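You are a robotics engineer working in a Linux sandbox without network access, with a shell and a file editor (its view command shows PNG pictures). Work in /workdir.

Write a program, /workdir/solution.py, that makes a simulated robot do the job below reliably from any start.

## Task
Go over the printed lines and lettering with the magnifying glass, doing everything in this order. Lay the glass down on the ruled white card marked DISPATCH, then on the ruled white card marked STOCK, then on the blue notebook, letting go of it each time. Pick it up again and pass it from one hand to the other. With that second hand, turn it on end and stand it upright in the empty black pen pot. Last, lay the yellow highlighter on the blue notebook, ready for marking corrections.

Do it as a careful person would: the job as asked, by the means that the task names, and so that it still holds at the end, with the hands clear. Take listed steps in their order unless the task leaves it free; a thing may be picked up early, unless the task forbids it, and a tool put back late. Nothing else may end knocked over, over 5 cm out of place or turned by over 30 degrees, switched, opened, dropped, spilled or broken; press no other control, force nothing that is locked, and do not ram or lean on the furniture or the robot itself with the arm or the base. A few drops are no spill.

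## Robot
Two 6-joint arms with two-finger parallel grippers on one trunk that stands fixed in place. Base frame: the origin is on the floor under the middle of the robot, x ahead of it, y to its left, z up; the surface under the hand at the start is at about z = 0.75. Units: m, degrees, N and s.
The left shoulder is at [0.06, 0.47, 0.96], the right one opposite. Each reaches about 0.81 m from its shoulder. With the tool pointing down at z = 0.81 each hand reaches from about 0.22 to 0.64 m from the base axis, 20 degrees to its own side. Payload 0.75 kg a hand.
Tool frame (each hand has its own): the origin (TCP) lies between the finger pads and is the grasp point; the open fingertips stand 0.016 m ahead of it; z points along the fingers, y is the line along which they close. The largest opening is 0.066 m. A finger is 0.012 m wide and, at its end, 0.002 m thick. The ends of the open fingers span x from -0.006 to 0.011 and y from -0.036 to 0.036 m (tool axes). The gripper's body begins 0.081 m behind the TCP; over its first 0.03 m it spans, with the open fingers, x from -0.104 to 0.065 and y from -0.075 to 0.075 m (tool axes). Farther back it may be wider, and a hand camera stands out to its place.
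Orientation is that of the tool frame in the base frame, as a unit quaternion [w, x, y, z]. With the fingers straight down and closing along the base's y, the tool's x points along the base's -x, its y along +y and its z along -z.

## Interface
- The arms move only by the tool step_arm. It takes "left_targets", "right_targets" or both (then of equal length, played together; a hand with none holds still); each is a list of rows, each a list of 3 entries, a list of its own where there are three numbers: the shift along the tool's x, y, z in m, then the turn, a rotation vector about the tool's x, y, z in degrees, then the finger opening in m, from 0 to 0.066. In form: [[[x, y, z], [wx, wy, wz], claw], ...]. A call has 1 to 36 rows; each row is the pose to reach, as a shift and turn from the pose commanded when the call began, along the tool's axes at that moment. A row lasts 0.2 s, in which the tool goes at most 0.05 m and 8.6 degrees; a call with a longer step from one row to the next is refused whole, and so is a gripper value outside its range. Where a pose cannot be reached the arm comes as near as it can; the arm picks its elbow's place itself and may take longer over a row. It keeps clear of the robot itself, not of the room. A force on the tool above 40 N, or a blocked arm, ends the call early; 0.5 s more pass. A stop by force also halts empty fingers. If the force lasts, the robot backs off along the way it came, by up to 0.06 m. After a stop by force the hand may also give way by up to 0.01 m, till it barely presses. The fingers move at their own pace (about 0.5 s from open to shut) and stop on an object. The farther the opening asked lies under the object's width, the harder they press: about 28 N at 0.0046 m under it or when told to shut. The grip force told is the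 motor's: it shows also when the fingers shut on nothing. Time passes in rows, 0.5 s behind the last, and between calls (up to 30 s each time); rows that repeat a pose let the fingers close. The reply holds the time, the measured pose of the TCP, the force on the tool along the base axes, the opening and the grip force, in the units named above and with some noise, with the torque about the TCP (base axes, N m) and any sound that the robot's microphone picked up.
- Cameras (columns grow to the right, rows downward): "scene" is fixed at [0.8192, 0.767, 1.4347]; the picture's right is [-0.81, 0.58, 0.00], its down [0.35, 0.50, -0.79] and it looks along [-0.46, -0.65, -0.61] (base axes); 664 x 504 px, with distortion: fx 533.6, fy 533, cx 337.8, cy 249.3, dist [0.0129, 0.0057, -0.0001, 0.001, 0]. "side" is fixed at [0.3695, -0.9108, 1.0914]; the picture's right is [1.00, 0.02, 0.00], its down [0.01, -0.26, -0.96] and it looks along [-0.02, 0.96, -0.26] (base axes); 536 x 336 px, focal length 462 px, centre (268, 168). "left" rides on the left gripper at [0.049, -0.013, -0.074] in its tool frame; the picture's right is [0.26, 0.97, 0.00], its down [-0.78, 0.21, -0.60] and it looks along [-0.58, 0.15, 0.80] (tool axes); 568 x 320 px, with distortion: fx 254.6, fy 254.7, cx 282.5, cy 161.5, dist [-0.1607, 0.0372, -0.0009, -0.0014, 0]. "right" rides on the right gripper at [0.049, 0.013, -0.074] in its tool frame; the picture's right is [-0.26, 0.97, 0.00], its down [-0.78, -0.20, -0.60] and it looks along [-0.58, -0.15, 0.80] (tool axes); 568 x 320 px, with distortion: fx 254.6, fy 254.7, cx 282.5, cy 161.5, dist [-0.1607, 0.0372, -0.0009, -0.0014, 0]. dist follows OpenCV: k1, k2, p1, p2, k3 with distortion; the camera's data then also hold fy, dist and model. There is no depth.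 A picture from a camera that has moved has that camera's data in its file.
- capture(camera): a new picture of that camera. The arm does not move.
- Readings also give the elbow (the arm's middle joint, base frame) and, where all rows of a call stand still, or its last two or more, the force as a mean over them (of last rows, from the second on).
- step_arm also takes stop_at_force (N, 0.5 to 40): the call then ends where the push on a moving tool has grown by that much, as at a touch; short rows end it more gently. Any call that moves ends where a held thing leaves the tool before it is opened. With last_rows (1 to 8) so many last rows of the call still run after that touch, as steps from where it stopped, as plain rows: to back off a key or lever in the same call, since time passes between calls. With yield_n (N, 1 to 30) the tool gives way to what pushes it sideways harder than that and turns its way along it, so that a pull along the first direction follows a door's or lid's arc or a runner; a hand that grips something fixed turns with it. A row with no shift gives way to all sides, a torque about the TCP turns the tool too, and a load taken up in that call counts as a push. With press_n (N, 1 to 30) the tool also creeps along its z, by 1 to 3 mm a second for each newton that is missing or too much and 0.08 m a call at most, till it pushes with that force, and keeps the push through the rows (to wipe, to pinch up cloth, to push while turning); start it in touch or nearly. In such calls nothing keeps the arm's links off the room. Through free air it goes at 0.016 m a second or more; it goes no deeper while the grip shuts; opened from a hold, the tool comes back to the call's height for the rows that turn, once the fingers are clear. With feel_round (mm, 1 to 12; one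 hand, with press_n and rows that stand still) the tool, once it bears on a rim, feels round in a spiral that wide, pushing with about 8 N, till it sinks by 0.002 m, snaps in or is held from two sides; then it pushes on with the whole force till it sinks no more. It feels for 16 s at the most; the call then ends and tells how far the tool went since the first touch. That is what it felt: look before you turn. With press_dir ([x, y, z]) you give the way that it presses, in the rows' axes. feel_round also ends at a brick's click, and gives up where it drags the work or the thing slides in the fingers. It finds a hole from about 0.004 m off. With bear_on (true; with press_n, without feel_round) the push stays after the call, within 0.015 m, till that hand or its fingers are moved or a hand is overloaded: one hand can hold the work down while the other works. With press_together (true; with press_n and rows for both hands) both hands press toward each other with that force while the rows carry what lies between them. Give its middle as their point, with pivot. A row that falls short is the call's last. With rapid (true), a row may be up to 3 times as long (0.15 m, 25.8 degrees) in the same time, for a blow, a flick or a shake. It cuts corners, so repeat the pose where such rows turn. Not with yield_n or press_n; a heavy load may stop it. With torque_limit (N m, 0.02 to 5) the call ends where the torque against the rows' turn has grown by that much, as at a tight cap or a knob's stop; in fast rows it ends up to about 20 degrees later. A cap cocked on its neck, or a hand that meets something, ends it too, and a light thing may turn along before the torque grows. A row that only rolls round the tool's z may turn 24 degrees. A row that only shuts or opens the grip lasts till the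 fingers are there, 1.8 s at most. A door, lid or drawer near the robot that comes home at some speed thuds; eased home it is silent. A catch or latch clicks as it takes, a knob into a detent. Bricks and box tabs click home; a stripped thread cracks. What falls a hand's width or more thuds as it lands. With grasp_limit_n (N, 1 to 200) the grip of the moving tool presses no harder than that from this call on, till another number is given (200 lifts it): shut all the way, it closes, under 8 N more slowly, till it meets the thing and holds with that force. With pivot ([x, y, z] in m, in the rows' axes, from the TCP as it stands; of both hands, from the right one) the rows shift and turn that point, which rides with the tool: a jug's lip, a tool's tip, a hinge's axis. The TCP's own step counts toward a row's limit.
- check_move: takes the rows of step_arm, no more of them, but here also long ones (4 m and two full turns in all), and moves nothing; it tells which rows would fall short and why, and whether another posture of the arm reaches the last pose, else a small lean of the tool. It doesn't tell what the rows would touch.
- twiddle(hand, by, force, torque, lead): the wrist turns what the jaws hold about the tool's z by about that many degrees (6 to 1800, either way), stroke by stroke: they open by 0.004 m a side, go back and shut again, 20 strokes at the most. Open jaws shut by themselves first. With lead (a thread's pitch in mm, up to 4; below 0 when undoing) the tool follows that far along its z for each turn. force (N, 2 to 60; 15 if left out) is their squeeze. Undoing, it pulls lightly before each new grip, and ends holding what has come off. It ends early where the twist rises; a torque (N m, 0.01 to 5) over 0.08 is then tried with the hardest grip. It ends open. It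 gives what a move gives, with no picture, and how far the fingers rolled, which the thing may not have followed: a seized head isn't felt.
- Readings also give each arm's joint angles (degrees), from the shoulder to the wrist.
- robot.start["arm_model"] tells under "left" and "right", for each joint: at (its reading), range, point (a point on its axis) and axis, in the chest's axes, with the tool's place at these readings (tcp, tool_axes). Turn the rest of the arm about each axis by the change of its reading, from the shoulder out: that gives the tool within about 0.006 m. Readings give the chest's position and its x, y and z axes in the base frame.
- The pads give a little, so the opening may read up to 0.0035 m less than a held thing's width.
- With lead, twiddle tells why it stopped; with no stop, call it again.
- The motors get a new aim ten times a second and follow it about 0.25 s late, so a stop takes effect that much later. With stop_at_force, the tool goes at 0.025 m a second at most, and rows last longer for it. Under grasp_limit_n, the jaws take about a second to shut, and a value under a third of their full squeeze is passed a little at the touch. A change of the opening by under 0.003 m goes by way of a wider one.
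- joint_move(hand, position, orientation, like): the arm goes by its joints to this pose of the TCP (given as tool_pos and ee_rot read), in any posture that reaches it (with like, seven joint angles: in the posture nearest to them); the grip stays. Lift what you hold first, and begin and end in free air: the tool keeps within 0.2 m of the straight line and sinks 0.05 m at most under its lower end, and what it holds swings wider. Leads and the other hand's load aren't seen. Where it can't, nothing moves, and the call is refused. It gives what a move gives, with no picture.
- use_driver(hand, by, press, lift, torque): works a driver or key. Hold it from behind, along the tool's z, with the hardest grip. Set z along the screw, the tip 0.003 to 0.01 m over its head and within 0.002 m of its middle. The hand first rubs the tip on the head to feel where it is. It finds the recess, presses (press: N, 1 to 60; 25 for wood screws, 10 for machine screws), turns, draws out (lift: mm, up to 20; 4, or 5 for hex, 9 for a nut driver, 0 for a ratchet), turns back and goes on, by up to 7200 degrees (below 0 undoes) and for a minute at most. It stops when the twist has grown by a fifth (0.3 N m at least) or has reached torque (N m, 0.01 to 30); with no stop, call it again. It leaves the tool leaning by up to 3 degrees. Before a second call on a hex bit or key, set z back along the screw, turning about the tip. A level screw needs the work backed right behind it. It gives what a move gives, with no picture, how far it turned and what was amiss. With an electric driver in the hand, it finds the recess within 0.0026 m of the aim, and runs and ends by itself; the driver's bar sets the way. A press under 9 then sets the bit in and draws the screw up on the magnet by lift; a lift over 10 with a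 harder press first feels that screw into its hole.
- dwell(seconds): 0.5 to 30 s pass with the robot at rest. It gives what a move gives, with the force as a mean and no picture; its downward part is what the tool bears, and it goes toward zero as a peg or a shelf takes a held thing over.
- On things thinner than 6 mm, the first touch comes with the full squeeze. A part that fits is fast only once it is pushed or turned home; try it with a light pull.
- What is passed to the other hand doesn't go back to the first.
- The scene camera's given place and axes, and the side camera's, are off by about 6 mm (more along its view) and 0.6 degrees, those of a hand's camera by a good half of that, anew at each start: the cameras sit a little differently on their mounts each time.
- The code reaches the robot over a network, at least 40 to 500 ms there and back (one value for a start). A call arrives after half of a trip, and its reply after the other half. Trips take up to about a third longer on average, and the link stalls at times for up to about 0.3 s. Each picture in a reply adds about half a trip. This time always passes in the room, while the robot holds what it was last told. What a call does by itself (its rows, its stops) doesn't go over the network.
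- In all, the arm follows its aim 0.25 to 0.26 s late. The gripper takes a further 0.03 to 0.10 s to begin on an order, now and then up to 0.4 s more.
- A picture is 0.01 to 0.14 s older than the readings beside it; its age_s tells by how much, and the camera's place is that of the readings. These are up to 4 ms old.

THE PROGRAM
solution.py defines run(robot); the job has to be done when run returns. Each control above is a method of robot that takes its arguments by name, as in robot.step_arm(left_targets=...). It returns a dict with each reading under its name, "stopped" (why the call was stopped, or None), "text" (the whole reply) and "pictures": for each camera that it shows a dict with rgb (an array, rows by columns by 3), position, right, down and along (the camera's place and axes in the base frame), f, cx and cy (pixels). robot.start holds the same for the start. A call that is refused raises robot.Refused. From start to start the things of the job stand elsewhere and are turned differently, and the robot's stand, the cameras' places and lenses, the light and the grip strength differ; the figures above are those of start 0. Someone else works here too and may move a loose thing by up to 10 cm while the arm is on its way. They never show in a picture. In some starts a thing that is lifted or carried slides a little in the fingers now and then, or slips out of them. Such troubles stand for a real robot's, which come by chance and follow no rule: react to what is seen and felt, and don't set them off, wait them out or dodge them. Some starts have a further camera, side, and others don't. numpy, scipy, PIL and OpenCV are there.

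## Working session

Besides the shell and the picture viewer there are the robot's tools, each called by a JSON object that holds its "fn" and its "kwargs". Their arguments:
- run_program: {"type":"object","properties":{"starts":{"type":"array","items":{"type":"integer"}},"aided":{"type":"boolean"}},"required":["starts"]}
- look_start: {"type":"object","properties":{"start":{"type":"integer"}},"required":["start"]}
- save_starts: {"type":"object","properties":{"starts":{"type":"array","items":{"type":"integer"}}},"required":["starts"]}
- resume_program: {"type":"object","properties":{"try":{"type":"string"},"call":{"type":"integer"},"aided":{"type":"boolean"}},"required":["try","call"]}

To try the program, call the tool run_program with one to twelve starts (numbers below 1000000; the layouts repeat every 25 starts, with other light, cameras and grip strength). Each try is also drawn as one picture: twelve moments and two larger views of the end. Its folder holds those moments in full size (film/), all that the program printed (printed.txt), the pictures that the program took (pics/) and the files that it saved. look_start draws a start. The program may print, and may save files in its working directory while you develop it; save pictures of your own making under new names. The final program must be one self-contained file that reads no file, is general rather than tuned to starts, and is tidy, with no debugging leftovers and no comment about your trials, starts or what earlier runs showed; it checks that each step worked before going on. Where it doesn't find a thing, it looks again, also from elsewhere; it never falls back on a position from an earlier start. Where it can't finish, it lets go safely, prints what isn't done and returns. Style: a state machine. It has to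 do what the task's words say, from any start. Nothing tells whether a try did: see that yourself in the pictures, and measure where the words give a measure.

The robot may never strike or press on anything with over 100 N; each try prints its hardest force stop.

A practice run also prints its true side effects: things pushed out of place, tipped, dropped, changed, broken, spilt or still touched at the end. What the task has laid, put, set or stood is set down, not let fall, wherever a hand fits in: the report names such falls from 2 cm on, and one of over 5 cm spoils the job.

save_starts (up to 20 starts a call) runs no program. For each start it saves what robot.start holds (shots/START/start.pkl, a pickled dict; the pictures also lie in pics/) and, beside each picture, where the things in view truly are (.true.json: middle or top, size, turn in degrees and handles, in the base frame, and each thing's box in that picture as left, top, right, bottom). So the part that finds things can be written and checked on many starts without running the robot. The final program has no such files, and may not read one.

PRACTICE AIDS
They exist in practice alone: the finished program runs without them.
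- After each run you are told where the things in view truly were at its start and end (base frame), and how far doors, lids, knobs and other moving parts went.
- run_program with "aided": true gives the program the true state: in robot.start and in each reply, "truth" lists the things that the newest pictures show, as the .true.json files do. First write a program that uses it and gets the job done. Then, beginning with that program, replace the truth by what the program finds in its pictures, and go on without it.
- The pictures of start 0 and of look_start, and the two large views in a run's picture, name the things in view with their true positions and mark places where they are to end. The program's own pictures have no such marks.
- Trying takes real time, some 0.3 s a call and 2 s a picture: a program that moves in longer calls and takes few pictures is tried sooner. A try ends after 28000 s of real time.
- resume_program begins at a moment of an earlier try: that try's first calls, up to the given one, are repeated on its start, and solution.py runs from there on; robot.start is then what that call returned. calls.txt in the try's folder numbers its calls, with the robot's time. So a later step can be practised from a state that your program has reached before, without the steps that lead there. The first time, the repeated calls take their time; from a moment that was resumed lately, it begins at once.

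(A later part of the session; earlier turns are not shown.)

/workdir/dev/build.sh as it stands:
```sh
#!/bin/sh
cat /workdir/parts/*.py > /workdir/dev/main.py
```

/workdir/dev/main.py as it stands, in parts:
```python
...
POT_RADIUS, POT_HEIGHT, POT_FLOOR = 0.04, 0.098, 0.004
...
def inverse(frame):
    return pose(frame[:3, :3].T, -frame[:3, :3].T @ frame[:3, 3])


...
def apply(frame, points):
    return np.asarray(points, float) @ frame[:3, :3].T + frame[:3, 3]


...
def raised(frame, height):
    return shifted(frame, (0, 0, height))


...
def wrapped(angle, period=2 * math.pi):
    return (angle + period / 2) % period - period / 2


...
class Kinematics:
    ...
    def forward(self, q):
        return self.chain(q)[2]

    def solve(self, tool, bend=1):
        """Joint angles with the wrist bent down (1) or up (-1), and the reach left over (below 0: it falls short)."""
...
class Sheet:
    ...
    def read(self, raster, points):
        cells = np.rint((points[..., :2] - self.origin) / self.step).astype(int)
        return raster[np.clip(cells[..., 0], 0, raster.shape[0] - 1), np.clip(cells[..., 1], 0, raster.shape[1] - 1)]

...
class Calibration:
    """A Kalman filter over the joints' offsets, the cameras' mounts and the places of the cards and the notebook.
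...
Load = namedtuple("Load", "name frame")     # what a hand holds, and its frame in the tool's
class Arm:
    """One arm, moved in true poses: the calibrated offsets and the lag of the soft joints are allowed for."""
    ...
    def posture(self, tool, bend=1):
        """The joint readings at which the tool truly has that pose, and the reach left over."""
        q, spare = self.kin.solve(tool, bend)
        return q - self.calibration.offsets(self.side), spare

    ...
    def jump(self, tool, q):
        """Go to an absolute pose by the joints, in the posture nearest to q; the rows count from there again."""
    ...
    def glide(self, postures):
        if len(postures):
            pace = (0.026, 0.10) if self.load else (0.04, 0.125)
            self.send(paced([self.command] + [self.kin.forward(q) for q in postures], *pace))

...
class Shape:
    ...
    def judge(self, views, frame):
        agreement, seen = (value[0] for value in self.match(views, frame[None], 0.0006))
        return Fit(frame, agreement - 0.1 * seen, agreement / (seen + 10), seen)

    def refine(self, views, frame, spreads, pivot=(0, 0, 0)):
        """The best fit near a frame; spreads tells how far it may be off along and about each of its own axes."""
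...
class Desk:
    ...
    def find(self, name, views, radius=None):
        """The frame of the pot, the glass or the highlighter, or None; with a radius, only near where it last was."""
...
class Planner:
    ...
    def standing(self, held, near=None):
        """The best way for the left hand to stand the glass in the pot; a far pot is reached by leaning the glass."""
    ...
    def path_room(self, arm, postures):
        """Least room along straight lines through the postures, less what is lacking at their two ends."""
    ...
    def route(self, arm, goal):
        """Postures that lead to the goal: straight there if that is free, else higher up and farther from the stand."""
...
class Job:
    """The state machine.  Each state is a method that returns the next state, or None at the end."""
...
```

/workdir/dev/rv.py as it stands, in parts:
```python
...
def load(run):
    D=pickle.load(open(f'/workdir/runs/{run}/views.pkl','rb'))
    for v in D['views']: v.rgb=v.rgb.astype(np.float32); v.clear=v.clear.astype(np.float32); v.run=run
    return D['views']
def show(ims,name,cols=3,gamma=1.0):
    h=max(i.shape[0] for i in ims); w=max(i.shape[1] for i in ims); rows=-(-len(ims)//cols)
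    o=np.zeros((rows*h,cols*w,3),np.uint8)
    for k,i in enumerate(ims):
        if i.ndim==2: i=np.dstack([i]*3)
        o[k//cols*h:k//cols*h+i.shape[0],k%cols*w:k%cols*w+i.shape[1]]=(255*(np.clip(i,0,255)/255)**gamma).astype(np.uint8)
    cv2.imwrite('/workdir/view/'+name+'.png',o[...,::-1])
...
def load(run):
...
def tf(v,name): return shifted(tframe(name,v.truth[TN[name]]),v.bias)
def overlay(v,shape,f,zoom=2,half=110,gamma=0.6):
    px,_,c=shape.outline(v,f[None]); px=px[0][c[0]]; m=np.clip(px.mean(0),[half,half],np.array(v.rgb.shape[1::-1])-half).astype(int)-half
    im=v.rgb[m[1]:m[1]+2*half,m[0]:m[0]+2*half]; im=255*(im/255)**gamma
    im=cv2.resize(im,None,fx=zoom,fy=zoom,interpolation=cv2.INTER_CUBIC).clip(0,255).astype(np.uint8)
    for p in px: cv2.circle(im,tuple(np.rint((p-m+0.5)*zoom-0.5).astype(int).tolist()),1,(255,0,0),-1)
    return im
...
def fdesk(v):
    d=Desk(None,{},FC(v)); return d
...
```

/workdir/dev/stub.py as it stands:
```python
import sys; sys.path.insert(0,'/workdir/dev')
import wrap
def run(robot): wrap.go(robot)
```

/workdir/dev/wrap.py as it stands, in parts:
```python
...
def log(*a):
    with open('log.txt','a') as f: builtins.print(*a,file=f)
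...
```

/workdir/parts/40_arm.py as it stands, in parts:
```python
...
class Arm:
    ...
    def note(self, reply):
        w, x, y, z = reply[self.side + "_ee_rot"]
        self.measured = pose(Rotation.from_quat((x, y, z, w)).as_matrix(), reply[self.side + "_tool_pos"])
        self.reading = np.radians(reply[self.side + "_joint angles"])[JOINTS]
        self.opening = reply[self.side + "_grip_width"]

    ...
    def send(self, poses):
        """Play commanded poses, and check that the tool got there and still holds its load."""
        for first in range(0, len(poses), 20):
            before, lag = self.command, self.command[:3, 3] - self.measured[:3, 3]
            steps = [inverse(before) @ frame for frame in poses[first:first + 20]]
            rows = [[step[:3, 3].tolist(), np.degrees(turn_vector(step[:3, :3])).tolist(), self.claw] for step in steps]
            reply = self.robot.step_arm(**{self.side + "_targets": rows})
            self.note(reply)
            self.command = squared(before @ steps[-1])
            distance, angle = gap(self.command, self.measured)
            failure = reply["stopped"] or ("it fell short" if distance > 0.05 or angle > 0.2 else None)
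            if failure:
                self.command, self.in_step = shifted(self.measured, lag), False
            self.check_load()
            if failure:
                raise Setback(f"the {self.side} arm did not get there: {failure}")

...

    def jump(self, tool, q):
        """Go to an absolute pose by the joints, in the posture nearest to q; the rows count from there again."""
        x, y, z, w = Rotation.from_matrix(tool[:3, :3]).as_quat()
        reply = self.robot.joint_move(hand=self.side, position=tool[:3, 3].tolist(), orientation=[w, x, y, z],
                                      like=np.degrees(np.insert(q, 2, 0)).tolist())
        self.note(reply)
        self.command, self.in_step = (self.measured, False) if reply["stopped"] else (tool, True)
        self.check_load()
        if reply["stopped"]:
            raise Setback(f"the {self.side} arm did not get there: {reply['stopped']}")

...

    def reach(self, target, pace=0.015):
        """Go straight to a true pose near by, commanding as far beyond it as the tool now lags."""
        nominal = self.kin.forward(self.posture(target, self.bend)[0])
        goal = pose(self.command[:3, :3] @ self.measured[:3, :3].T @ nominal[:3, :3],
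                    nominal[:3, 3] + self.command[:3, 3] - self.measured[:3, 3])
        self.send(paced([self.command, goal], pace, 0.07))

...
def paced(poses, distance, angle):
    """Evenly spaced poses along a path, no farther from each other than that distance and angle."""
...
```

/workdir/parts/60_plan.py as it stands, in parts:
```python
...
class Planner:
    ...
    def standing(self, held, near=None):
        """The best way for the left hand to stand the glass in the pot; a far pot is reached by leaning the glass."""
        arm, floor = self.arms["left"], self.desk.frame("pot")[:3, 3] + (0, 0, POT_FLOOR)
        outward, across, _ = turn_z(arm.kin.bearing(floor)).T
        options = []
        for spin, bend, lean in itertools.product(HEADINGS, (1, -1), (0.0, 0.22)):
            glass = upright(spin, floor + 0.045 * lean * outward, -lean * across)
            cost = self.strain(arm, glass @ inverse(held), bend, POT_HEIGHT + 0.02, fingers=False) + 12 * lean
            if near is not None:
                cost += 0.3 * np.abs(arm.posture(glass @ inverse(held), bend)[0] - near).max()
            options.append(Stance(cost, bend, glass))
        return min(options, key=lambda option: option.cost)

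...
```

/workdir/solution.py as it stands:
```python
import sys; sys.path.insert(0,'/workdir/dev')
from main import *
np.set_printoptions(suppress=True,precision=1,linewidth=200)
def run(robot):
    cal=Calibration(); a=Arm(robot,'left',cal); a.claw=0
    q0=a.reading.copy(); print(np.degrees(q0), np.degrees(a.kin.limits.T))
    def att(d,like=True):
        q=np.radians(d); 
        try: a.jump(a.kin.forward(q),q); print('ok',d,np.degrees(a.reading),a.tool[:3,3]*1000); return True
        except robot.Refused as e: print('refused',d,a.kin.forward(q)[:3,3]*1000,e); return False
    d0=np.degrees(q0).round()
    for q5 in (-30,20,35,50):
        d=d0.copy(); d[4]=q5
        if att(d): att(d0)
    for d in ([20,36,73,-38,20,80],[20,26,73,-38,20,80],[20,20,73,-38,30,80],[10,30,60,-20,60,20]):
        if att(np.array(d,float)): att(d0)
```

{"fn": "resume_program", "kwargs": {"try": "012_start1", "call": 192, "aided": true}}

```text
start 1: the program ran to its end; ended at 433 s after 13 calls; force stops 0; side effects: magnifier is still touched; magnifier does not stay where it was left; picture: runs/013_start1/film.png
truly, at the start (base frame, m): magnifying glass middle [0.379, 0.069, 0.759], turned 157.0 degrees; dispatch card middle [0.611, 0.241, 0.75], turned -4.0 degrees; index card middle [0.353, 0.302, 0.75], turned 174.0 degrees; notebook middle [0.422, -0.148, 0.756], turned 90.0 degrees; pen pot middle [0.604, 0.383, 0.799], turned -23.0 degrees; highlighter middle [0.323, -0.314, 0.758], turned 61.0 degrees; letter scale tare button middle [0.579, -0.07, 0.769], slid to -0.0 (shut 0.0, open 0.002); letter scale middle [0.665, -0.015, 0.759], turned -90.0 degrees
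truly, at the end (base frame, m): magnifying glass middle [0.639, 0.033, 0.926], turned 113.0 degrees; dispatch card middle [0.609, 0.241, 0.75], turned -4.0 degrees; index card middle [0.352, 0.303, 0.75], turned 174.0 degrees; notebook middle [0.418, -0.151, 0.756], turned 90.0 degrees; pen pot middle [0.604, 0.383, 0.799], turned -23.0 degrees; highlighter middle [0.323, -0.314, 0.758], turned 61.0 degrees; letter scale middle [0.665, -0.015, 0.759], turned -90.0 degrees; strip of staples middle [0.752, 0.146, 0.753], turned -90.0 degrees; strip of staples middle [0.747, 0.173, 0.753], turned -90.0 degrees; open staple box middle [0.755, 0.16, 0.755], turned -90.0 degrees; letter scale tare button middle [0.579, -0.07, 0.769], slid to -0.0 (shut 0.0, open 0.002); strip of staples middle [0.761, 0.173, 0.753], turned -90.0 degrees; rubber stamp middle [0.835, -0.035, 0.789], turned -78.0 degrees; ink pad middle [0.885, 0.08, 0.758], turned -90.0 degrees; letter tray middle [0.735, -0.25, 0.782], turned -90.0 degrees
truly, parts that move: letter scale tare button slides from 0 (shut) to 2 (open) mm: -0 at the start, -0 to -0 on the way, -0 at the end
[ 27.6  34.2  86.9 -45.7 -22.9 101. ] [[-175. -104.    2. -175. -105. -175.]
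 [ 175.   70.  178.  175.  126.  175.]]
ok [ 28.  34.  87. -46. -30. 101.] [ 27.9  34.4  87.  -46.4 -29.4 101. ] [609.   99.  984.9]
ok [ 28.  34.  87. -46. -23. 101.] [ 28.   34.6  87.  -46.5 -23.4 101.2] [615.5 109.9 966.2]
ok [ 28.  34.  87. -46.  20. 101.] [ 28.4  34.4  86.9 -46.3  19.3 102.3] [621.9 220.6 881.4]
ok [ 28.  34.  87. -46. -23. 101.] [ 28.1  34.5  87.  -46.8 -22.6 101.5] [615.7 110.5 964.8]
refused [ 28.  34.  87. -46.  35. 101.] [605.1 273.4 868.5] it found no way there; nothing moved
refused [ 28.  34.  87. -46.  50. 101.] [579.2 318.4 863.8] it found no way there; nothing moved
ok [ 20.  36.  73. -38.  20.  80.] [ 20.1  36.5  74.  -37.9  20.   80.1] [698.2 280.9 944.9]
ok [ 28.  34.  87. -46. -23. 101.] [ 27.9  36.4  86.9 -46.6 -22.2 101.4] [617.6 112.9 943.1]
ok [ 20.  26.  73. -38.  20.  80.] [ 20.1  29.1  74.1 -38.1  19.7  80.5] [ 695.2  281.8 1030.5]
ok [ 28.  34.  87. -46. -23. 101.] [ 27.9  34.5  86.9 -46.4 -22.4 101.2] [617.9 112.8 965.9]
ok [ 20.  20.  73. -38.  30.  80.] [ 20.2  22.9  74.  -38.   30.1  80.2] [ 674.2  309.9 1078. ]
ok [ 28.  34.  87. -46. -23. 101.] [ 28.   34.4  86.9 -46.1 -22.2 100.9] [617.5 112.4 966.4]
refused [ 10.  30.  60. -20.  60.  20.] [ 662.6  423.7 1027.6] it found no way there; nothing moved
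```

```bash
cd /workdir/dev; cp stub.py ../solution.py; cat > t12.py <<'E'
from rv import *
D=pickle.load(open('/workdir/runs/012_start1/views.pkl','rb')); V=D['views']
class R: start=D['start']
job=Job(R); job.calibration.mean=D['mean']; job.calibration.known=set(Calibration.SIZES)
for i in (35,36,40):
    v=V[i]; job.desk.frames['pot']=v.known['pot']
    for s,a in job.arms.items():
        l,t,o,r=v.loads[s]; a.load=l and Load(*l); a.reading=r; a.measured=a.kin.forward(r)
    a=job.left; p=job.planner.standing(a.load.frame,a.reading); print(p.cost,p.bend)
    tool = raised(p.glass, POT_HEIGHT + 0.025) @ inverse(a.load.frame)
    g=a.posture(tool,p.bend)[0]; rt=job.planner.route(a,g); print(np.degrees(a.reading)); print(np.degrees(np.array(rt)), job.planner.path_room(a,[a.reading]+rt))
    q=a.reading
    for g in rt:
        line=np.linspace(q,g,25)[1:]; st=np.flatnonzero(np.abs(line[:,4])<0.3)
        if len(st): b=line[min(st[-1]+1,23)]; t=a.kin.forward(b); print('jump',np.degrees(b),t[:3,3],apply(t@a.load.frame,(-.095,0,0)))
        q=g
E
python t12.py
```

```text
0.6161830145611622 1
[ 37.8  31.8 112.6 -51.7 -62.3 119.6]
[[ 33.65  32.18 102.37 -60.31 -59.02 130.69]
 [  8.65  37.6   36.41  -1.06  86.18  10.89]
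 [  9.53  25.81  56.56  -1.39  77.84  11.95]] 0.00381059284122914
jump [ 20.11  35.12  66.64 -28.22  19.63  65.8 ] [0.72 0.26 1.01] [0.83 0.21 0.89]
0.6529601976586933 1
[ 27.4  28.2  76.3 -98.6 -16.5 156.5]
[[11.45 27.42 53.81 -6.92 80.86 28.77]] 0.004
jump [ 21.42  27.91  67.86 -64.22  20.01 108.6 ] [0.71 0.28 1.12] [0.86 0.23 1.03]
0.6430123645456322 1
[ 27.3  27.4  76.  -96.9 -16.7 154.6]
[[11.49 27.38 53.79 -6.93 80.92 28.8 ]] 0.004
jump [ 21.37  27.39  67.67 -63.16  19.91 107.42] [0.71 0.28 1.13] [0.86 0.23 1.04]
```

```bash
cd /workdir; cat > solution.py <<'E'
import sys; sys.path.insert(0,'/workdir/dev')
from main import *
np.set_printoptions(suppress=True,precision=1,linewidth=200)
def run(robot):
    cal=Calibration(); a=Arm(robot,'left',cal); a.claw=0
    q0=a.reading.copy()
    def att(d,like=True):
        q=np.radians(d); 
        try: a.jump(a.kin.forward(q),q); print('ok',d,np.degrees(a.reading)); return True
        except robot.Refused as e: print('refused',d,a.kin.forward(q)[:3,3]*1000); return False
    d0=np.array([28,25,87,-46,-23,101.]); att(d0)
    for d in ([20,25,66,-46,-23,101],[20,25,66,-46,20,101],[28,25,87,-28,20,66],[28,25,87,-28,20,101],[28,25,87,-46,20,66],[20,25,66,-28,20,66],[20,25,50,-46,20,101],[20,25,66,-28,-20,66]):
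        if att(np.array(d,float)): att(d0)
    def rows(d):
        a.glide(np.linspace(a.kin.solve(a.command,a.bend)[0],np.radians(d),12)[1:]); print('rows',d,np.degrees(a.reading))
    for q4,q6 in ((-46,101),(0,60),(-90,150),(-130,170)):
        rows([28,20,87,q4,-30,q6]); rows([28,20,87,q4,30,q6]); rows([28,20,87,q4,-30,q6])
E
```

```text
(no output)
```

{"fn": "resume_program", "kwargs": {"try": "012_start1", "call": 192, "aided": true}}

```text
start 1: the program ran to its end; ended at 470 s after 28 calls; force stops 0; side effects: magnifier is still touched; picture: runs/014_start1/film.png
truly, at the start (base frame, m): magnifying glass middle [0.379, 0.069, 0.759], turned 157.0 degrees; dispatch card middle [0.611, 0.241, 0.75], turned -4.0 degrees; index card middle [0.353, 0.302, 0.75], turned 174.0 degrees; notebook middle [0.422, -0.148, 0.756], turned 90.0 degrees; pen pot middle [0.604, 0.383, 0.799], turned -23.0 degrees; highlighter middle [0.323, -0.314, 0.758], turned 61.0 degrees; letter scale tare button middle [0.579, -0.07, 0.769], slid to -0.0 (shut 0.0, open 0.002); letter scale middle [0.665, -0.015, 0.759], turned -90.0 degrees
truly, at the end (base frame, m): magnifying glass middle [0.538, 0.068, 0.925], turned 85.0 degrees; dispatch card middle [0.609, 0.241, 0.75], turned -4.0 degrees; index card middle [0.352, 0.303, 0.75], turned 174.0 degrees; notebook middle [0.418, -0.151, 0.756], turned 90.0 degrees; pen pot middle [0.604, 0.383, 0.799], turned -23.0 degrees; highlighter middle [0.323, -0.314, 0.758], turned 61.0 degrees; letter scale middle [0.665, -0.015, 0.759], turned -90.0 degrees; letter scale tare button middle [0.579, -0.07, 0.769], slid to -0.0 (shut 0.0, open 0.002); strip of staples middle [0.747, 0.173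, 0.753], turned -90.0 degrees; strip of staples middle [0.752, 0.146, 0.753], turned -90.0 degrees; open staple box middle [0.755, 0.16, 0.755], turned -90.0 degrees; strip of staples middle [0.761, 0.173, 0.753], turned -90.0 degrees; rubber stamp middle [0.835, -0.035, 0.789], turned -78.0 degrees; ink pad middle [0.885, 0.08, 0.758], turned -90.0 degrees
truly, parts that move: letter scale tare button slides from 0 (shut) to 2 (open) mm: -0 at the start, -0 to -0 on the way, -0 at the end
ok [ 28.  25.  87. -46. -23. 101.] [ 27.8  27.9  86.8 -46.9 -22.6 101.8]
ok [ 20.  25.  66. -46. -23. 101.] [ 20.1  27.8  67.2 -46.3 -22.6 100.9]
ok [ 28.  25.  87. -46. -23. 101.] [ 27.8  27.6  86.7 -46.7 -22.7 101.4]
ok [ 20.  25.  66. -46.  20. 101.] [ 20.   27.6  67.1 -45.3  19.7 100.6]
ok [ 28.  25.  87. -46. -23. 101.] [ 28.   27.5  87.  -45.8 -22.3 100.5]
ok [ 28.  25.  87. -28.  20.  66.] [ 28.   27.4  87.1 -28.   19.7  66. ]
ok [ 28.  25.  87. -46. -23. 101.] [ 28.   27.4  87.2 -45.9 -22.2 100.5]
refused [ 28.  25.  87. -28.  20. 101.] [613.9 211.7 968.2]
ok [ 28.  25.  87. -46.  20.  66.] [ 28.   27.3  87.2 -45.6  19.8  66.2]
ok [ 28.  25.  87. -46. -23. 101.] [ 28.   27.3  87.2 -46.5 -22.2 101. ]
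ok [ 20.  25.  66. -28.  20.  66.] [ 20.   27.3  67.  -27.6  19.8  65.9]
ok [ 28.  25.  87. -46. -23. 101.] [ 28.   27.2  86.9 -45.9 -22.3 100.4]
ok [ 20.  25.  50. -46.  20. 101.] [ 20.1  27.3  51.2 -46.1  19.8 101.3]
ok [ 28.  25.  87. -46. -23. 101.] [ 28.   27.2  87.  -45.6 -22.5 100.1]
ok [ 20.  25.  66. -28. -20.  66.] [ 20.1  27.2  67.3 -28.7 -19.9  66.6]
ok [ 28.  25.  87. -46. -23. 101.] [ 27.8  27.1  86.8 -45.9 -22.7 100.4]
rows [28, 20, 87, -46, -30, 101] [ 28.   22.9  87.1 -46.6 -29.3 101.4]
rows [28, 20, 87, -46, 30, 101] [ 27.8  22.5  87.4 -45.6  29.4 100.6]
rows [28, 20, 87, -46, -30, 101] [ 27.9  22.4  87.5 -45.8 -29.3 100.5]
rows [28, 20, 87, 0, -30, 60] [ 28.   22.4  87.6  -0.6 -30.   60.4]
rows [28, 20, 87, 0, 30, 60] [27.8 22.3 87.8  0.  29.5 59.8]
rows [28, 20, 87, 0, -30, 60] [ 27.9  22.2  87.6  -0.5 -29.1  60.4]
rows [28, 20, 87, -90, -30, 150] [ 28.2  22.2  87.6 -88.7 -29.7 148.5]
rows [28, 20, 87, -90, 30, 150] [ 28.   22.1  87.8 -90.   29.4 150.3]
rows [28, 20, 87, -90, -30, 150] [ 27.8  22.1  87.5 -90.8 -29.6 150.1]
rows [28, 20, 87, -130, -30, 170] [  27.8   22.    87.4 -129.5  -30.3  169.6]
rows [28, 20, 87, -130, 30, 170] [  27.9   22.    87.7 -129.9   29.1  170.1]
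rows [28, 20, 87, -130, -30, 170] [  27.8   21.9   87.8 -129.9  -30.   169.4]
```

```bash
cd /workdir; cp dev/stub.py solution.py; python - <<'E'
p='parts/40_arm.py'; s=open(p).read()
a=s.index("    def jump(self"); b=s.index("    def reach(self")
s=s[:a]+'''    def catch_up(self):
        """Command the pose that the arm is at, so that the rows count from a known pose again."""
        tool = self.measured
        x, y, z, w = Rotation.from_matrix(tool[:3, :3]).as_quat()
        try:
            reply = self.robot.joint_move(hand=self.side, position=tool[:3, 3].tolist(), orientation=[w, x, y, z],
                                          like=np.degrees(np.insert(self.reading, 2, 0)).tolist())
        except self.robot.Refused:
            return
        self.note(reply)
        self.command, self.in_step = tool, not reply["stopped"]

    def swing(self, goal):
        """Go to a posture along a straight line in the joints; the wrist does not roll while it is nearly straight."""
        if not self.in_step:
            self.catch_up()
        start = self.reading if abs(self.reading[4]) < 0.2 else self.kin.solve(self.command, self.bend)[0]
        line = np.linspace(self.reading + wrapped(start - self.reading), goal, 41)
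        straight = np.flatnonzero(np.abs(line[:, 4]) < (0.4 if line[0, 4] * goal[4] < 0 else 0.2))
        for roll in (3, 5) if len(straight) else ():
            first, last = max(straight[0], 4 * (abs(line[0, 4]) > 0.2)), min(straight[-1], 36)
            held = line[(first + last) // 2 if first else 0, roll]
            line[:, roll] = np.interp(np.arange(41), (0, first, max(first, last), 40), (line[0, roll], held, held, goal[roll]))
        pace = (0.026, 0.10) if self.load else (0.04, 0.125)
        self.send(paced([self.command] + [self.kin.forward(q) for q in line[1:]], *pace))

'''+s[b:]
s=s.replace("distance > 0.05 or angle > 0.2","distance > 0.07 or angle > 0.22")
open(p,'w').write(s)
p='parts/60_plan.py'; s=open(p).read()
s=s.replace("cost += 0.3 * np.abs(arm.posture(glass @ inverse(held), bend)[0] - near).max()","cost += 0.3 * np.abs(arm.posture(glass @ inverse(held), bend)[0] - near).max() + (bend * near[4] < 0)")
open(p,'w').write(s)
E
sh dev/build.sh; grep -n "glide\|jump" parts/*.py; cat > dev/sm.sh <<'E'
#!/bin/sh
# brief summary of runs with a prefix
for d in /workdir/runs/$1_start*; do echo "== $(basename $d) $(tail -1 $d/log.txt)"; grep -E "PRINT|Traceback|Error|! moved|stop:|text:|None" $d/log.txt | grep -v "job is done" | cut -c1-170; done
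E
chmod +x dev/sm.sh
```

```text
(no output)
```

{"fn": "run_program", "kwargs": {"starts": [1,2,3,4,5,6], "aided": true}}

```text
start 1: the program ran to its end; ended at 497 s after 235 calls; force stops 0; side effects: none; picture: runs/015_start1/film.png
truly, at the start (base frame, m): magnifying glass middle [0.379, 0.069, 0.759], turned 157.0 degrees; dispatch card middle [0.611, 0.241, 0.75], turned -4.0 degrees; index card middle [0.353, 0.302, 0.75], turned 174.0 degrees; notebook middle [0.422, -0.148, 0.756], turned 90.0 degrees; pen pot middle [0.604, 0.383, 0.799], turned -23.0 degrees; highlighter middle [0.323, -0.314, 0.758], turned 61.0 degrees; letter scale tare button middle [0.579, -0.07, 0.769], slid to -0.0 (shut 0.0, open 0.002); letter scale middle [0.665, -0.015, 0.759], turned -90.0 degrees
truly, at the end (base frame, m): magnifying glass middle [0.619, 0.363, 0.841], turned -40.0 degrees; dispatch card middle [0.611, 0.238, 0.75], turned -5.0 degrees; index card middle [0.352, 0.303, 0.75], turned 175.0 degrees; notebook middle [0.422, -0.145, 0.756], turned 90.0 degrees; pen pot middle [0.605, 0.382, 0.799], turned -23.0 degrees; highlighter middle [0.418, -0.144, 0.771], turned 16.0 degrees
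truly, parts that move: letter scale tare button slides from 0 (shut) to 2 (open) mm: -0 at the start, -0 to -0 on the way, -0 at the end
Setback: the glass is no longer seen where it was
The job is done.

start 2: the program ran to its end; ended at 433 s after 216 calls; force stops 0; side effects: none; picture: runs/015_start2/film.png
truly, at the start (base frame, m): magnifying glass middle [0.284, 0.016, 0.759], turned 97.0 degrees; dispatch card middle [0.435, 0.212, 0.75], turned 98.0 degrees; index card middle [0.293, 0.185, 0.75], turned -170.0 degrees; notebook middle [0.369, -0.183, 0.756], turned 91.0 degrees; pen pot middle [0.61, 0.146, 0.799], turned -35.0 degrees; highlighter middle [0.365, -0.314, 0.758], turned -21.0 degrees; letter scale tare button middle [0.529, -0.12, 0.769], slid to -0.0 (shut 0.0, open 0.002)
truly, at the end (base frame, m): magnifying glass middle [0.594, 0.16, 0.842], turned 133.0 degrees; dispatch card middle [0.436, 0.212, 0.75], turned 98.0 degrees; index card middle [0.288, 0.187, 0.75], turned -169.0 degrees; notebook middle [0.369, -0.171, 0.756], turned 91.0 degrees; pen pot middle [0.611, 0.145, 0.799], turned -35.0 degrees; highlighter middle [0.373, -0.18, 0.771], turned -1.0 degrees; letter scale tare button middle [0.529, -0.12, 0.769], slid to -0.0 (shut 0.0, open 0.002)
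truly, parts that move: letter scale tare button slides from 0 (shut) to 2 (open) mm: -0 at the start, -0 to -0 on the way, -0 at the end; socket switch turns from -7 (shut) to 7 (open) degrees: -7 at the start, -7 to -7 on the way, -7 at the end
The job is done.

start 3: the program ran to its end; ended at 458 s after 237 calls; force stops 0; side effects: none; picture: runs/015_start3/film.png
truly, at the start (base frame, m): magnifying glass middle [0.482, 0.025, 0.759], turned 87.0 degrees; dispatch card middle [0.6, 0.096, 0.75], turned -174.0 degrees; index card middle [0.425, 0.189, 0.75], turned 157.0 degrees; notebook middle [0.44, -0.17, 0.756], turned -90.0 degrees; pen pot middle [0.615, 0.352, 0.799], turned -60.0 degrees; highlighter middle [0.322, -0.33, 0.758], turned 137.0 degrees; letter scale tare button middle [0.579, -0.12, 0.769], slid to -0.0 (shut 0.0, open 0.002); letter scale middle [0.665, -0.065, 0.759], turned -90.0 degrees
truly, at the end (base frame, m): magnifying glass middle [0.638, 0.344, 0.841], turned -17.0 degrees; dispatch card middle [0.6, 0.098, 0.75], turned -175.0 degrees; index card middle [0.425, 0.189, 0.75], turned 157.0 degrees; notebook middle [0.439, -0.171, 0.756], turned -90.0 degrees; pen pot middle [0.616, 0.352, 0.799], turned -60.0 degrees; highlighter middle [0.432, -0.175, 0.771], turned -180.0 degrees
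truly, parts that move: letter scale tare button slides from 0 (shut) to 2 (open) mm: -0 at the start, -0 to -0 on the way, -0 at the end
The job is done.

start 4: the program ran to its end; ended at 419 s after 226 calls; force stops 0; side effects: none; picture: runs/015_start4/film.png
truly, at the start (base frame, m): magnifying glass middle [0.362, 0.077, 0.759], turned -127.0 degrees; dispatch card middle [0.512, 0.209, 0.75], turned 92.0 degrees; index card middle [0.295, 0.253, 0.75], turned -162.0 degrees; notebook middle [0.32, -0.15, 0.756], turned 85.0 degrees; pen pot middle [0.675, 0.399, 0.799], turned 45.0 degrees; highlighter middle [0.311, -0.308, 0.758], turned 124.0 degrees; letter scale tare button middle [0.529, -0.07, 0.769], slid to -0.0 (shut 0.0, open 0.002); letter scale middle [0.615, -0.015, 0.759], turned -90.0 degrees
truly, at the end (base frame, m): magnifying glass middle [0.653, 0.41, 0.842], turned 152.0 degrees; dispatch card middle [0.512, 0.209, 0.75], turned 92.0 degrees; index card middle [0.295, 0.253, 0.75], turned -163.0 degrees; notebook middle [0.32, -0.149, 0.756], turned 85.0 degrees; pen pot middle [0.673, 0.4, 0.799], turned 44.0 degrees; highlighter middle [0.315, -0.147, 0.771], turned 164.0 degrees
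truly, parts that move: letter scale tare button slides from 0 (shut) to 2 (open) mm: -0 at the start, -0 to -0 on the way, -0 at the end
Setback: the glass is no longer seen where it was
The job is done.

start 5: the program ran to its end; ended at 462 s after 220 calls; force stops 0; side effects: none; picture: runs/015_start5/film.png
truly, at the start (base frame, m): magnifying glass middle [0.312, 0.074, 0.759], turned -132.0 degrees; dispatch card middle [0.54, 0.229, 0.75], turned 5.0 degrees; index card middle [0.296, 0.298, 0.75], turned 158.0 degrees; notebook middle [0.305, -0.161, 0.756], turned -88.0 degrees; pen pot middle [0.452, 0.353, 0.799], turned -113.0 degrees; highlighter middle [0.289, -0.33, 0.758], turned 38.0 degrees; letter scale tare button middle [0.479, -0.07, 0.769], slid to -0.0 (shut 0.0, open 0.002); letter scale middle [0.565, -0.015, 0.759], turned -90.0 degrees
truly, at the end (base frame, m): magnifying glass middle [0.475, 0.348, 0.841], turned -10.0 degrees; dispatch card middle [0.532, 0.236, 0.75], turned 5.0 degrees; index card middle [0.299, 0.294, 0.75], turned 158.0 degrees; notebook middle [0.303, -0.16, 0.756], turned -88.0 degrees; pen pot middle [0.453, 0.353, 0.799], turned -113.0 degrees; highlighter middle [0.304, -0.164, 0.771], turned 15.0 degrees; letter tray middle [0.635, -0.25, 0.782], turned -90.0 degrees
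truly, parts that move: letter scale tare button slides from 0 (shut) to 2 (open) mm: -0 at the start, -0 to -0 on the way, -0 at the end
The job is done.

start 6: the program ran to its end; ended at 473 s after 247 calls; force stops 0; side effects: none; picture: runs/015_start6/film.png
truly, at the start (base frame, m): magnifying glass middle [0.328, 0.096, 0.759], turned -7.0 degrees; dispatch card middle [0.563, 0.15, 0.75], turned -3.0 degrees; index card middle [0.363, 0.249, 0.75], turned -116.0 degrees; notebook middle [0.333, -0.094, 0.756], turned -66.0 degrees; pen pot middle [0.602, 0.266, 0.799], turned -128.0 degrees; highlighter middle [0.363, -0.317, 0.758], turned -126.0 degrees; letter scale tare button middle [0.529, -0.07, 0.769], slid to -0.0 (shut 0.0, open 0.002); letter scale middle [0.615, -0.015, 0.759], turned -90.0 degrees
truly, at the end (base frame, m): magnifying glass middle [0.612, 0.243, 0.841], turned -54.0 degrees; dispatch card middle [0.563, 0.15, 0.75], turned -3.0 degrees; index card middle [0.363, 0.249, 0.75], turned -116.0 degrees; notebook middle [0.333, -0.092, 0.756], turned -67.0 degrees; pen pot middle [0.602, 0.264, 0.799], turned -127.0 degrees; highlighter middle [0.331, -0.099, 0.771], turned -150.0 degrees
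truly, parts that move: letter scale tare button slides from 0 (shut) to 2 (open) mm: -0 at the start, -0 to -0 on the way, -0 at the end
Setback: the fingers came down on something
Setback: the fingers came down on something
Setback: the marker is no longer seen where it was
The job is done.
```

```bash
cd /workdir; dev/sm.sh 015; grep -h -E "held|inpot" runs/015_start*/log.txt | cut -c1-170
```

```text
== 015_start1 end call 235 t 496.0 cpu 120
   find glass None err None ([0.453, 0.019, 0.759], 0)
PRINT Setback: the glass is no longer seen where it was
== 015_start2 end call 216 t 432.1 cpu 109
   ! moved index card [0.292, 0.186, 0.75] -170.0 -> [0.288, 0.187, 0.75] -169.0
   ! moved notebook [0.369, -0.182, 0.756] 91.0 -> [0.369, -0.171, 0.756] 91.0
== 015_start3 end call 237 t 457.7 cpu 122
== 015_start4 end call 226 t 419.1 cpu 124
PRINT Setback: the glass is no longer seen where it was
== 015_start5 end call 220 t 461.6 cpu 109
   find pot None err None ([0.452, 0.353, 0.799], 0)
   ! moved dispatch card [0.54, 0.229, 0.75] 5.0 -> [0.529, 0.237, 0.75] 6.0
   ! moved index card [0.296, 0.298, 0.75] 158.0 -> [0.299, 0.294, 0.75] 158.0
   find marker None err None ([0.304, -0.164, 0.771], 0)
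== 015_start6 end call 247 t 473.0 cpu 123
PRINT Setback: the fingers came down on something
PRINT Setback: the fingers came down on something
PRINT Setback: the marker is no longer seen where it was
   held prior tip [-4.7  6.3 -6.4] ring [-0.   5.1 -8.4] tilt 2 | fit tip [ -1.5   0.8 -15.4] ring [-3.   0.6 -2.5] tilt 2 w 0.0165
   held prior tip [ -1.5   0.8 -15.4] ring [-3.   0.6 -2.5] tilt 2 | fit tip [ -1.4   0.7 -15.1] ring [-2.9  0.5 -2.4] tilt 2 w 0.0165
   held prior tip [ 1.8 -2.4 -7.1] ring [ 3.   3.8 -7. ] tilt 91 | fit tip [-0.4 -0.4 -0.6] ring [ 1.2  1.1 -0.6] tilt 91 w 0.0122
   held prior tip [1.1 0.5 4.1] ring [-0.2 -0.8  4.1] tilt 90 | fit tip [-6.6 -6.4  0.4] ring [-1.7 -2.2  0.3] tilt 90 w 0.0122
   inpot tip [ 0.5 -0.1 -1.1] ring [ 1.2  2.2 -0.7] tilt 91
   held prior tip [ 0.4  0.9 -9.6] ring [ 0.5  1.2 -1.9] tilt 4 | fit tip [-1.5 -1.9  3.2] ring [ 2.4 -4.4  0.1] tilt 4 w 0.0162
   held prior tip [-1.  -1.9  8.1] ring [ 2.1 -4.4 -4.2] tilt 3 | fit tip [-5.1 -2.5  5.3] ring [ 2.8 -7.8 -4.2] tilt 3 w 0.0162
   held prior tip [ 0.7  0.6 -5.3] ring [ 7.2 -2.2 -5.1] tilt 90 | fit tip [ 1.1 -1.2  3.1] ring [2.4 0.1 3.1] tilt 90 w 0.0122
   held prior tip [ 1.7 -0.5  6. ] ring [ 2.2 -2.1  6. ] tilt 90 | fit tip [1.1 1.1 3.4] ring [ 1.3 -2.3  3.5] tilt 90 w 0.0122
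   held prior tip [-3.7  1.9  8.5] ring [ 2.9 -1.5  9. ] tilt 91 | fit tip [0.1 0.  4.2] ring [ 2.7 -0.7  4.4] tilt 91 w 0.0122
   inpot tip [ 1.1 -1.   2.5] ring [1.7 0.6 2.2] tilt 91
   held prior tip [ 1.  -3.2 -2.2] ring [ 0.6 -3.1 -3.6] tilt 1 | fit tip [ 0.2  0.7 -2.7] ring [-1.   1.  -1.8] tilt 1 w 0.0163
   held prior tip [ 0.2  0.7 -1.7] ring [-1.   1.  -0.8] tilt 1 | fit tip [ 15.9 -13.  -22.1] ring [  5.6 -11.4  -7. ] tilt 1 w 0.0163
   held prior tip [ 13.2  -4.1 -14.9] ring [  5.1  -0.1 -14.6] tilt 91 | fit tip [-0.1  0.4 -2.5] ring [ 0.6  1.2 -2.5] tilt 91 w 0.0122
   held prior tip [ 1.9 -0.5  2. ] ring [-1.3  3.4  2.4] tilt 91 | fit tip [ 0.7 -0.8 -2.6] ring [-1.2  3.  -2.3] tilt 91 w 0.0122
   held prior tip [-0.4 -0.8 -3.4] ring [ 1.   2.6 -3.4] tilt 91 | fit tip [-0.3  0.1 -2.7] ring [ 0.7  2.5 -2.7] tilt 91 w 0.0122
   inpot tip [-1.2 -1.2 -1.7] ring [-0.2  3.4 -1.6] tilt 91
   held prior tip [ 5.5  5.6 -5.5] ring [ 5.3  5.8 -6.7] tilt 2 | fit tip [ 0.5 -5.4 -8.7] ring [-1.9 -4.1 -8.4] tilt 2 w 0.0163
   held prior tip [ 0.5 -5.4 -8.7] ring [-1.9 -4.1 -8.4] tilt 2 | fit tip [-8.8  0.9 -5.7] ring [-1.9 -3.4 -8.7] tilt 2 w 0.0163
   held prior tip [-7.3  3.9 -4.5] ring [-0.3  3.6 -4.4] tilt 91 | fit tip [-0.4 -1.3 -1.2] ring [ 0.9  3.6 -1.2] tilt 91 w 0.0125
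   held prior tip [ 1.  -0.5  0.3] ring [1.4 1.9 0.3] tilt 90 | fit tip [-0.5 -0.8 -1.9] ring [ 1.2  1.8 -1.9] tilt 90 w 0.0125
   held prior tip [-2.8 -1.1 -2.2] ring [ 2.   1.9 -2.1] tilt 90 | fit tip [-4.  -0.5 -2.4] ring [ 2.5  1.7 -2.2] tilt 90 w 0.0125
   inpot tip [-1.4 -4.1 -1.4] ring [-0.1  2.1 -2.3] tilt 91
   held prior tip [ 1.3  2.5 -2.9] ring [ 1.3  2.5 -3.8] tilt 2 | fit tip [  9.7  -6.1 -12. ] ring [ 2.8 -6.7 -1.3] tilt 2 w 0.0164
   held prior tip [  9.7  -6.1 -12. ] ring [ 2.8 -6.7 -1.3] tilt 2 | fit tip [  3.3 -17.6 -18.1] ring [  7.1 -18.4  -2.7] tilt 2 w 0.0164
   held prior tip [  0.5  -0.2 -20. ] ring [  7.9  -0.3 -19.8] tilt 90 | fit tip [-2.  -0.2 -3. ] ring [-0.3  2.1 -2.9] tilt 90 w 0.0121
   held prior tip [ 0.2 -0.2 -1.3] ring [-3.5  1.1 -1.3] tilt 90 | fit tip [ 0.6  0.2 -2.5] ring [-2.7  2.1 -2.5] tilt 90 w 0.0121
   held prior tip [-1.3  0.  -2.9] ring [-1.6  1.8 -2.9] tilt 91 | fit tip [-0.2  0.3 -1.6] ring [-0.8  1.  -1.6] tilt 91 w 0.0121
   inpot tip [ 0.1  0.9 -1.7] ring [-0.2  3.6 -1.4] tilt 91
   held prior tip [ 1.5  7.7 -4.2] ring [ 3.5  6.6 -6.1] tilt 1 | fit tip [ 1.9  0.4 -6.8] ring [-0.9  1.9 -4.6] tilt 1 w 0.0161
   held prior tip [ 1.9  0.4 -6.8] ring [-0.9  1.9 -4.6] tilt 1 | fit tip [ -1.    0.3 -12.7] ring [-1.9  0.7 -6.7] tilt 1 w 0.0161
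   held prior tip [ 2.1 -2.2 -1.3] ring [ 2.1  0.4 -1.2] tilt 90 | fit tip [-4.4 -6.9 -4. ] ring [ 3.1 -0.3 -4.2] tilt 90 w 0.012
   held prior tip [-3.2 -8.2 -3.7] ring [ 4.   1.4 -3.8] tilt 90 | fit tip [-3.2 -8.  -3.8] ring [ 2.6  0.1 -3.8] tilt 90 w 0.012
   inpot tip [-1.8 -4.5 -3.6] ring [ 2.  -0.6 -3.2] tilt 91
```

```bash
cd /workdir; grep -B9 -A12 "came down" runs/015_start6/log.txt | cut -c1-200 | head -60;  grep -B6 -A9 "no longer" runs/015_start6/log.txt | cut -c1-200
```

```text
check_laid done=2 call=112 t=238 cpu=78
   look 25 left dn
   find glass [ 332.6 -100.4  767.8] err [-1.4 -5.4 -4.2  0.1] 
choose_grip done=3 call=114 t=240 cpu=81
   grip right [   0.    0. -100.] 1 []
grasp done=3 call=114 t=240 cpu=81
   look 26 right 
   find glass [ 336.2 -104.1  761.1] err [  2.2  -9.1 -10.9  -0.1] 
   lower right 58.9/-2 41.9/-3 26.8/-2 12.0/-1 10.6/5 10.6/-2 err [-0.1 -0.2 10.6] 0.3 q [ 53  36  94   4  47 109]
PRINT Setback: the fingers came down on something
recover done=3 call=124 t=261 cpu=83
locate done=3 call=128 t=267 cpu=83
   look 27 right n
   find glass [ 331.8 -102.6  761.1] err [ -2.2  -6.6 -10.9  -1.8] 
choose_grip done=3 call=130 t=269 cpu=86
   grip right [   0.    0. -100.] 1 []
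grasp done=3 call=130 t=269 cpu=86
   look 28 right 
   find glass [ 335.  -105.5  760.9] err [  1.   -9.5 -11.1  -0.5] 
   lower right 53.5/-1 37.2/-1 19.8/-2 9.1/2 8.8/5 8.9/-3 err [0.9 0.3 8.9] 0.1 q [ 53  36  94   3  48 111]
PRINT Setback: the fingers came down on something
recover done=3 call=139 t=284 cpu=88
locate done=3 call=143 t=290 cpu=88
   look 29 right n
   find glass [329.9 -96.3 772.5] err [-4.1 -0.3  0.5 -0.2] 
choose_grip done=3 call=145 t=292 cpu=90
   grip right [   0.    0. -100.] 1 []
grasp done=3 call=145 t=292 cpu=90
   look 30 right 
   find glass [ 333.3 -102.6  767.2] err [-0.7 -6.6 -4.8 -1.1] 
   lower right 57.1/-2 41.6/-2 25.2/-2 9.1/-2 2.8/-4 2.9/-1 2.7/1 2.7/-5 err [1.  1.9 2.7] 0.5 q [ 54  36  92   0  49 114]
   claw right 0.0506 -> 0.0161
present done=3 call=159 t=314 cpu=92
   find marker [ 357.5 -319.5  762.3] err [-5.5 -2.5  4.3 -0.7] 
choose_grip done=4 call=210 t=403 cpu=108
   grip right [  -0.    0. -100.] -1 ['notebook']
grasp done=4 call=210 t=403 cpu=108
   look 43 right 
   find marker [ 346.1 -334.1  756.5] err [-16.9 -17.1  -1.5  -0.8] 
PRINT Setback: the marker is no longer seen where it was
recover done=4 call=214 t=414 cpu=110
locate done=4 call=217 t=421 cpu=110
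   look 44 right n
   find marker [ 357.5 -318.1  760.9] err [-5.5 -1.1  2.9 -0.5] 
choose_grip done=4 call=219 t=423 cpu=113
   grip right [   0.    0. -100.] 1 ['notebook']
grasp done=4 call=219 t=423 cpu=113
   look 45 right 
   find marker [ 360.5 -317.2  757.4] err [-2.5 -0.2 -0.6 -0.5] 
```

```bash
cd /workdir/dev; cat > t13.py <<'E'
from rv import *
V=load('015_start6'); ims=[]
for i in (25,26,28):
    v=V[i]; d=fdesk(v); d.frames['glass']=v.known['glass']; f=d.find('glass',[v],0.13); t=tf(v,'glass')
    t2=SHAPES['glass'].refine([v],t,(0.003,0.003,0,0,0,0.03)); print(i,(f-t)[:3,3]*1000,SHAPES['glass'].judge([v],f)[1:],(t2.frame-t)[:3,3]*1000,t2[1:],v.table)
    ims+= [overlay(v,SHAPES['glass'],f,2,150),overlay(v,SHAPES['glass'],t2.frame,2,150)]
show(ims[2:],'a',2)
E
python t13.py
```

```text
25 [-0.44  0.48 -4.95] (np.float64(62.96524658203125), np.float64(0.5249595650776216), np.float64(135.814453125)) [-3.93  5.58  0.  ] (np.float64(54.474325561523436), np.float64(0.4717831493916515), np.float64(133.83203125)) 0.7499744564722925
26 [  3.55  -3.88 -12.82] (np.float64(42.02278823852539), np.float64(0.47996920497271356), np.float64(97.96345520019531)) [-1.21  6.4   0.  ] (np.float64(32.25455856323242), np.float64(0.41495971125728326), np.float64(89.23351287841797)) 0.7499744564722925
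28 [  2.39  -4.25 -12.97] (np.float64(43.258782958984376), np.float64(0.4831643906233268), np.float64(100.28890991210938)) [-1.88  6.21  0.  ] (np.float64(33.967716217041016), np.float64(0.42335243376117543), np.float64(91.95598602294922)) 0.7499744564722925
```

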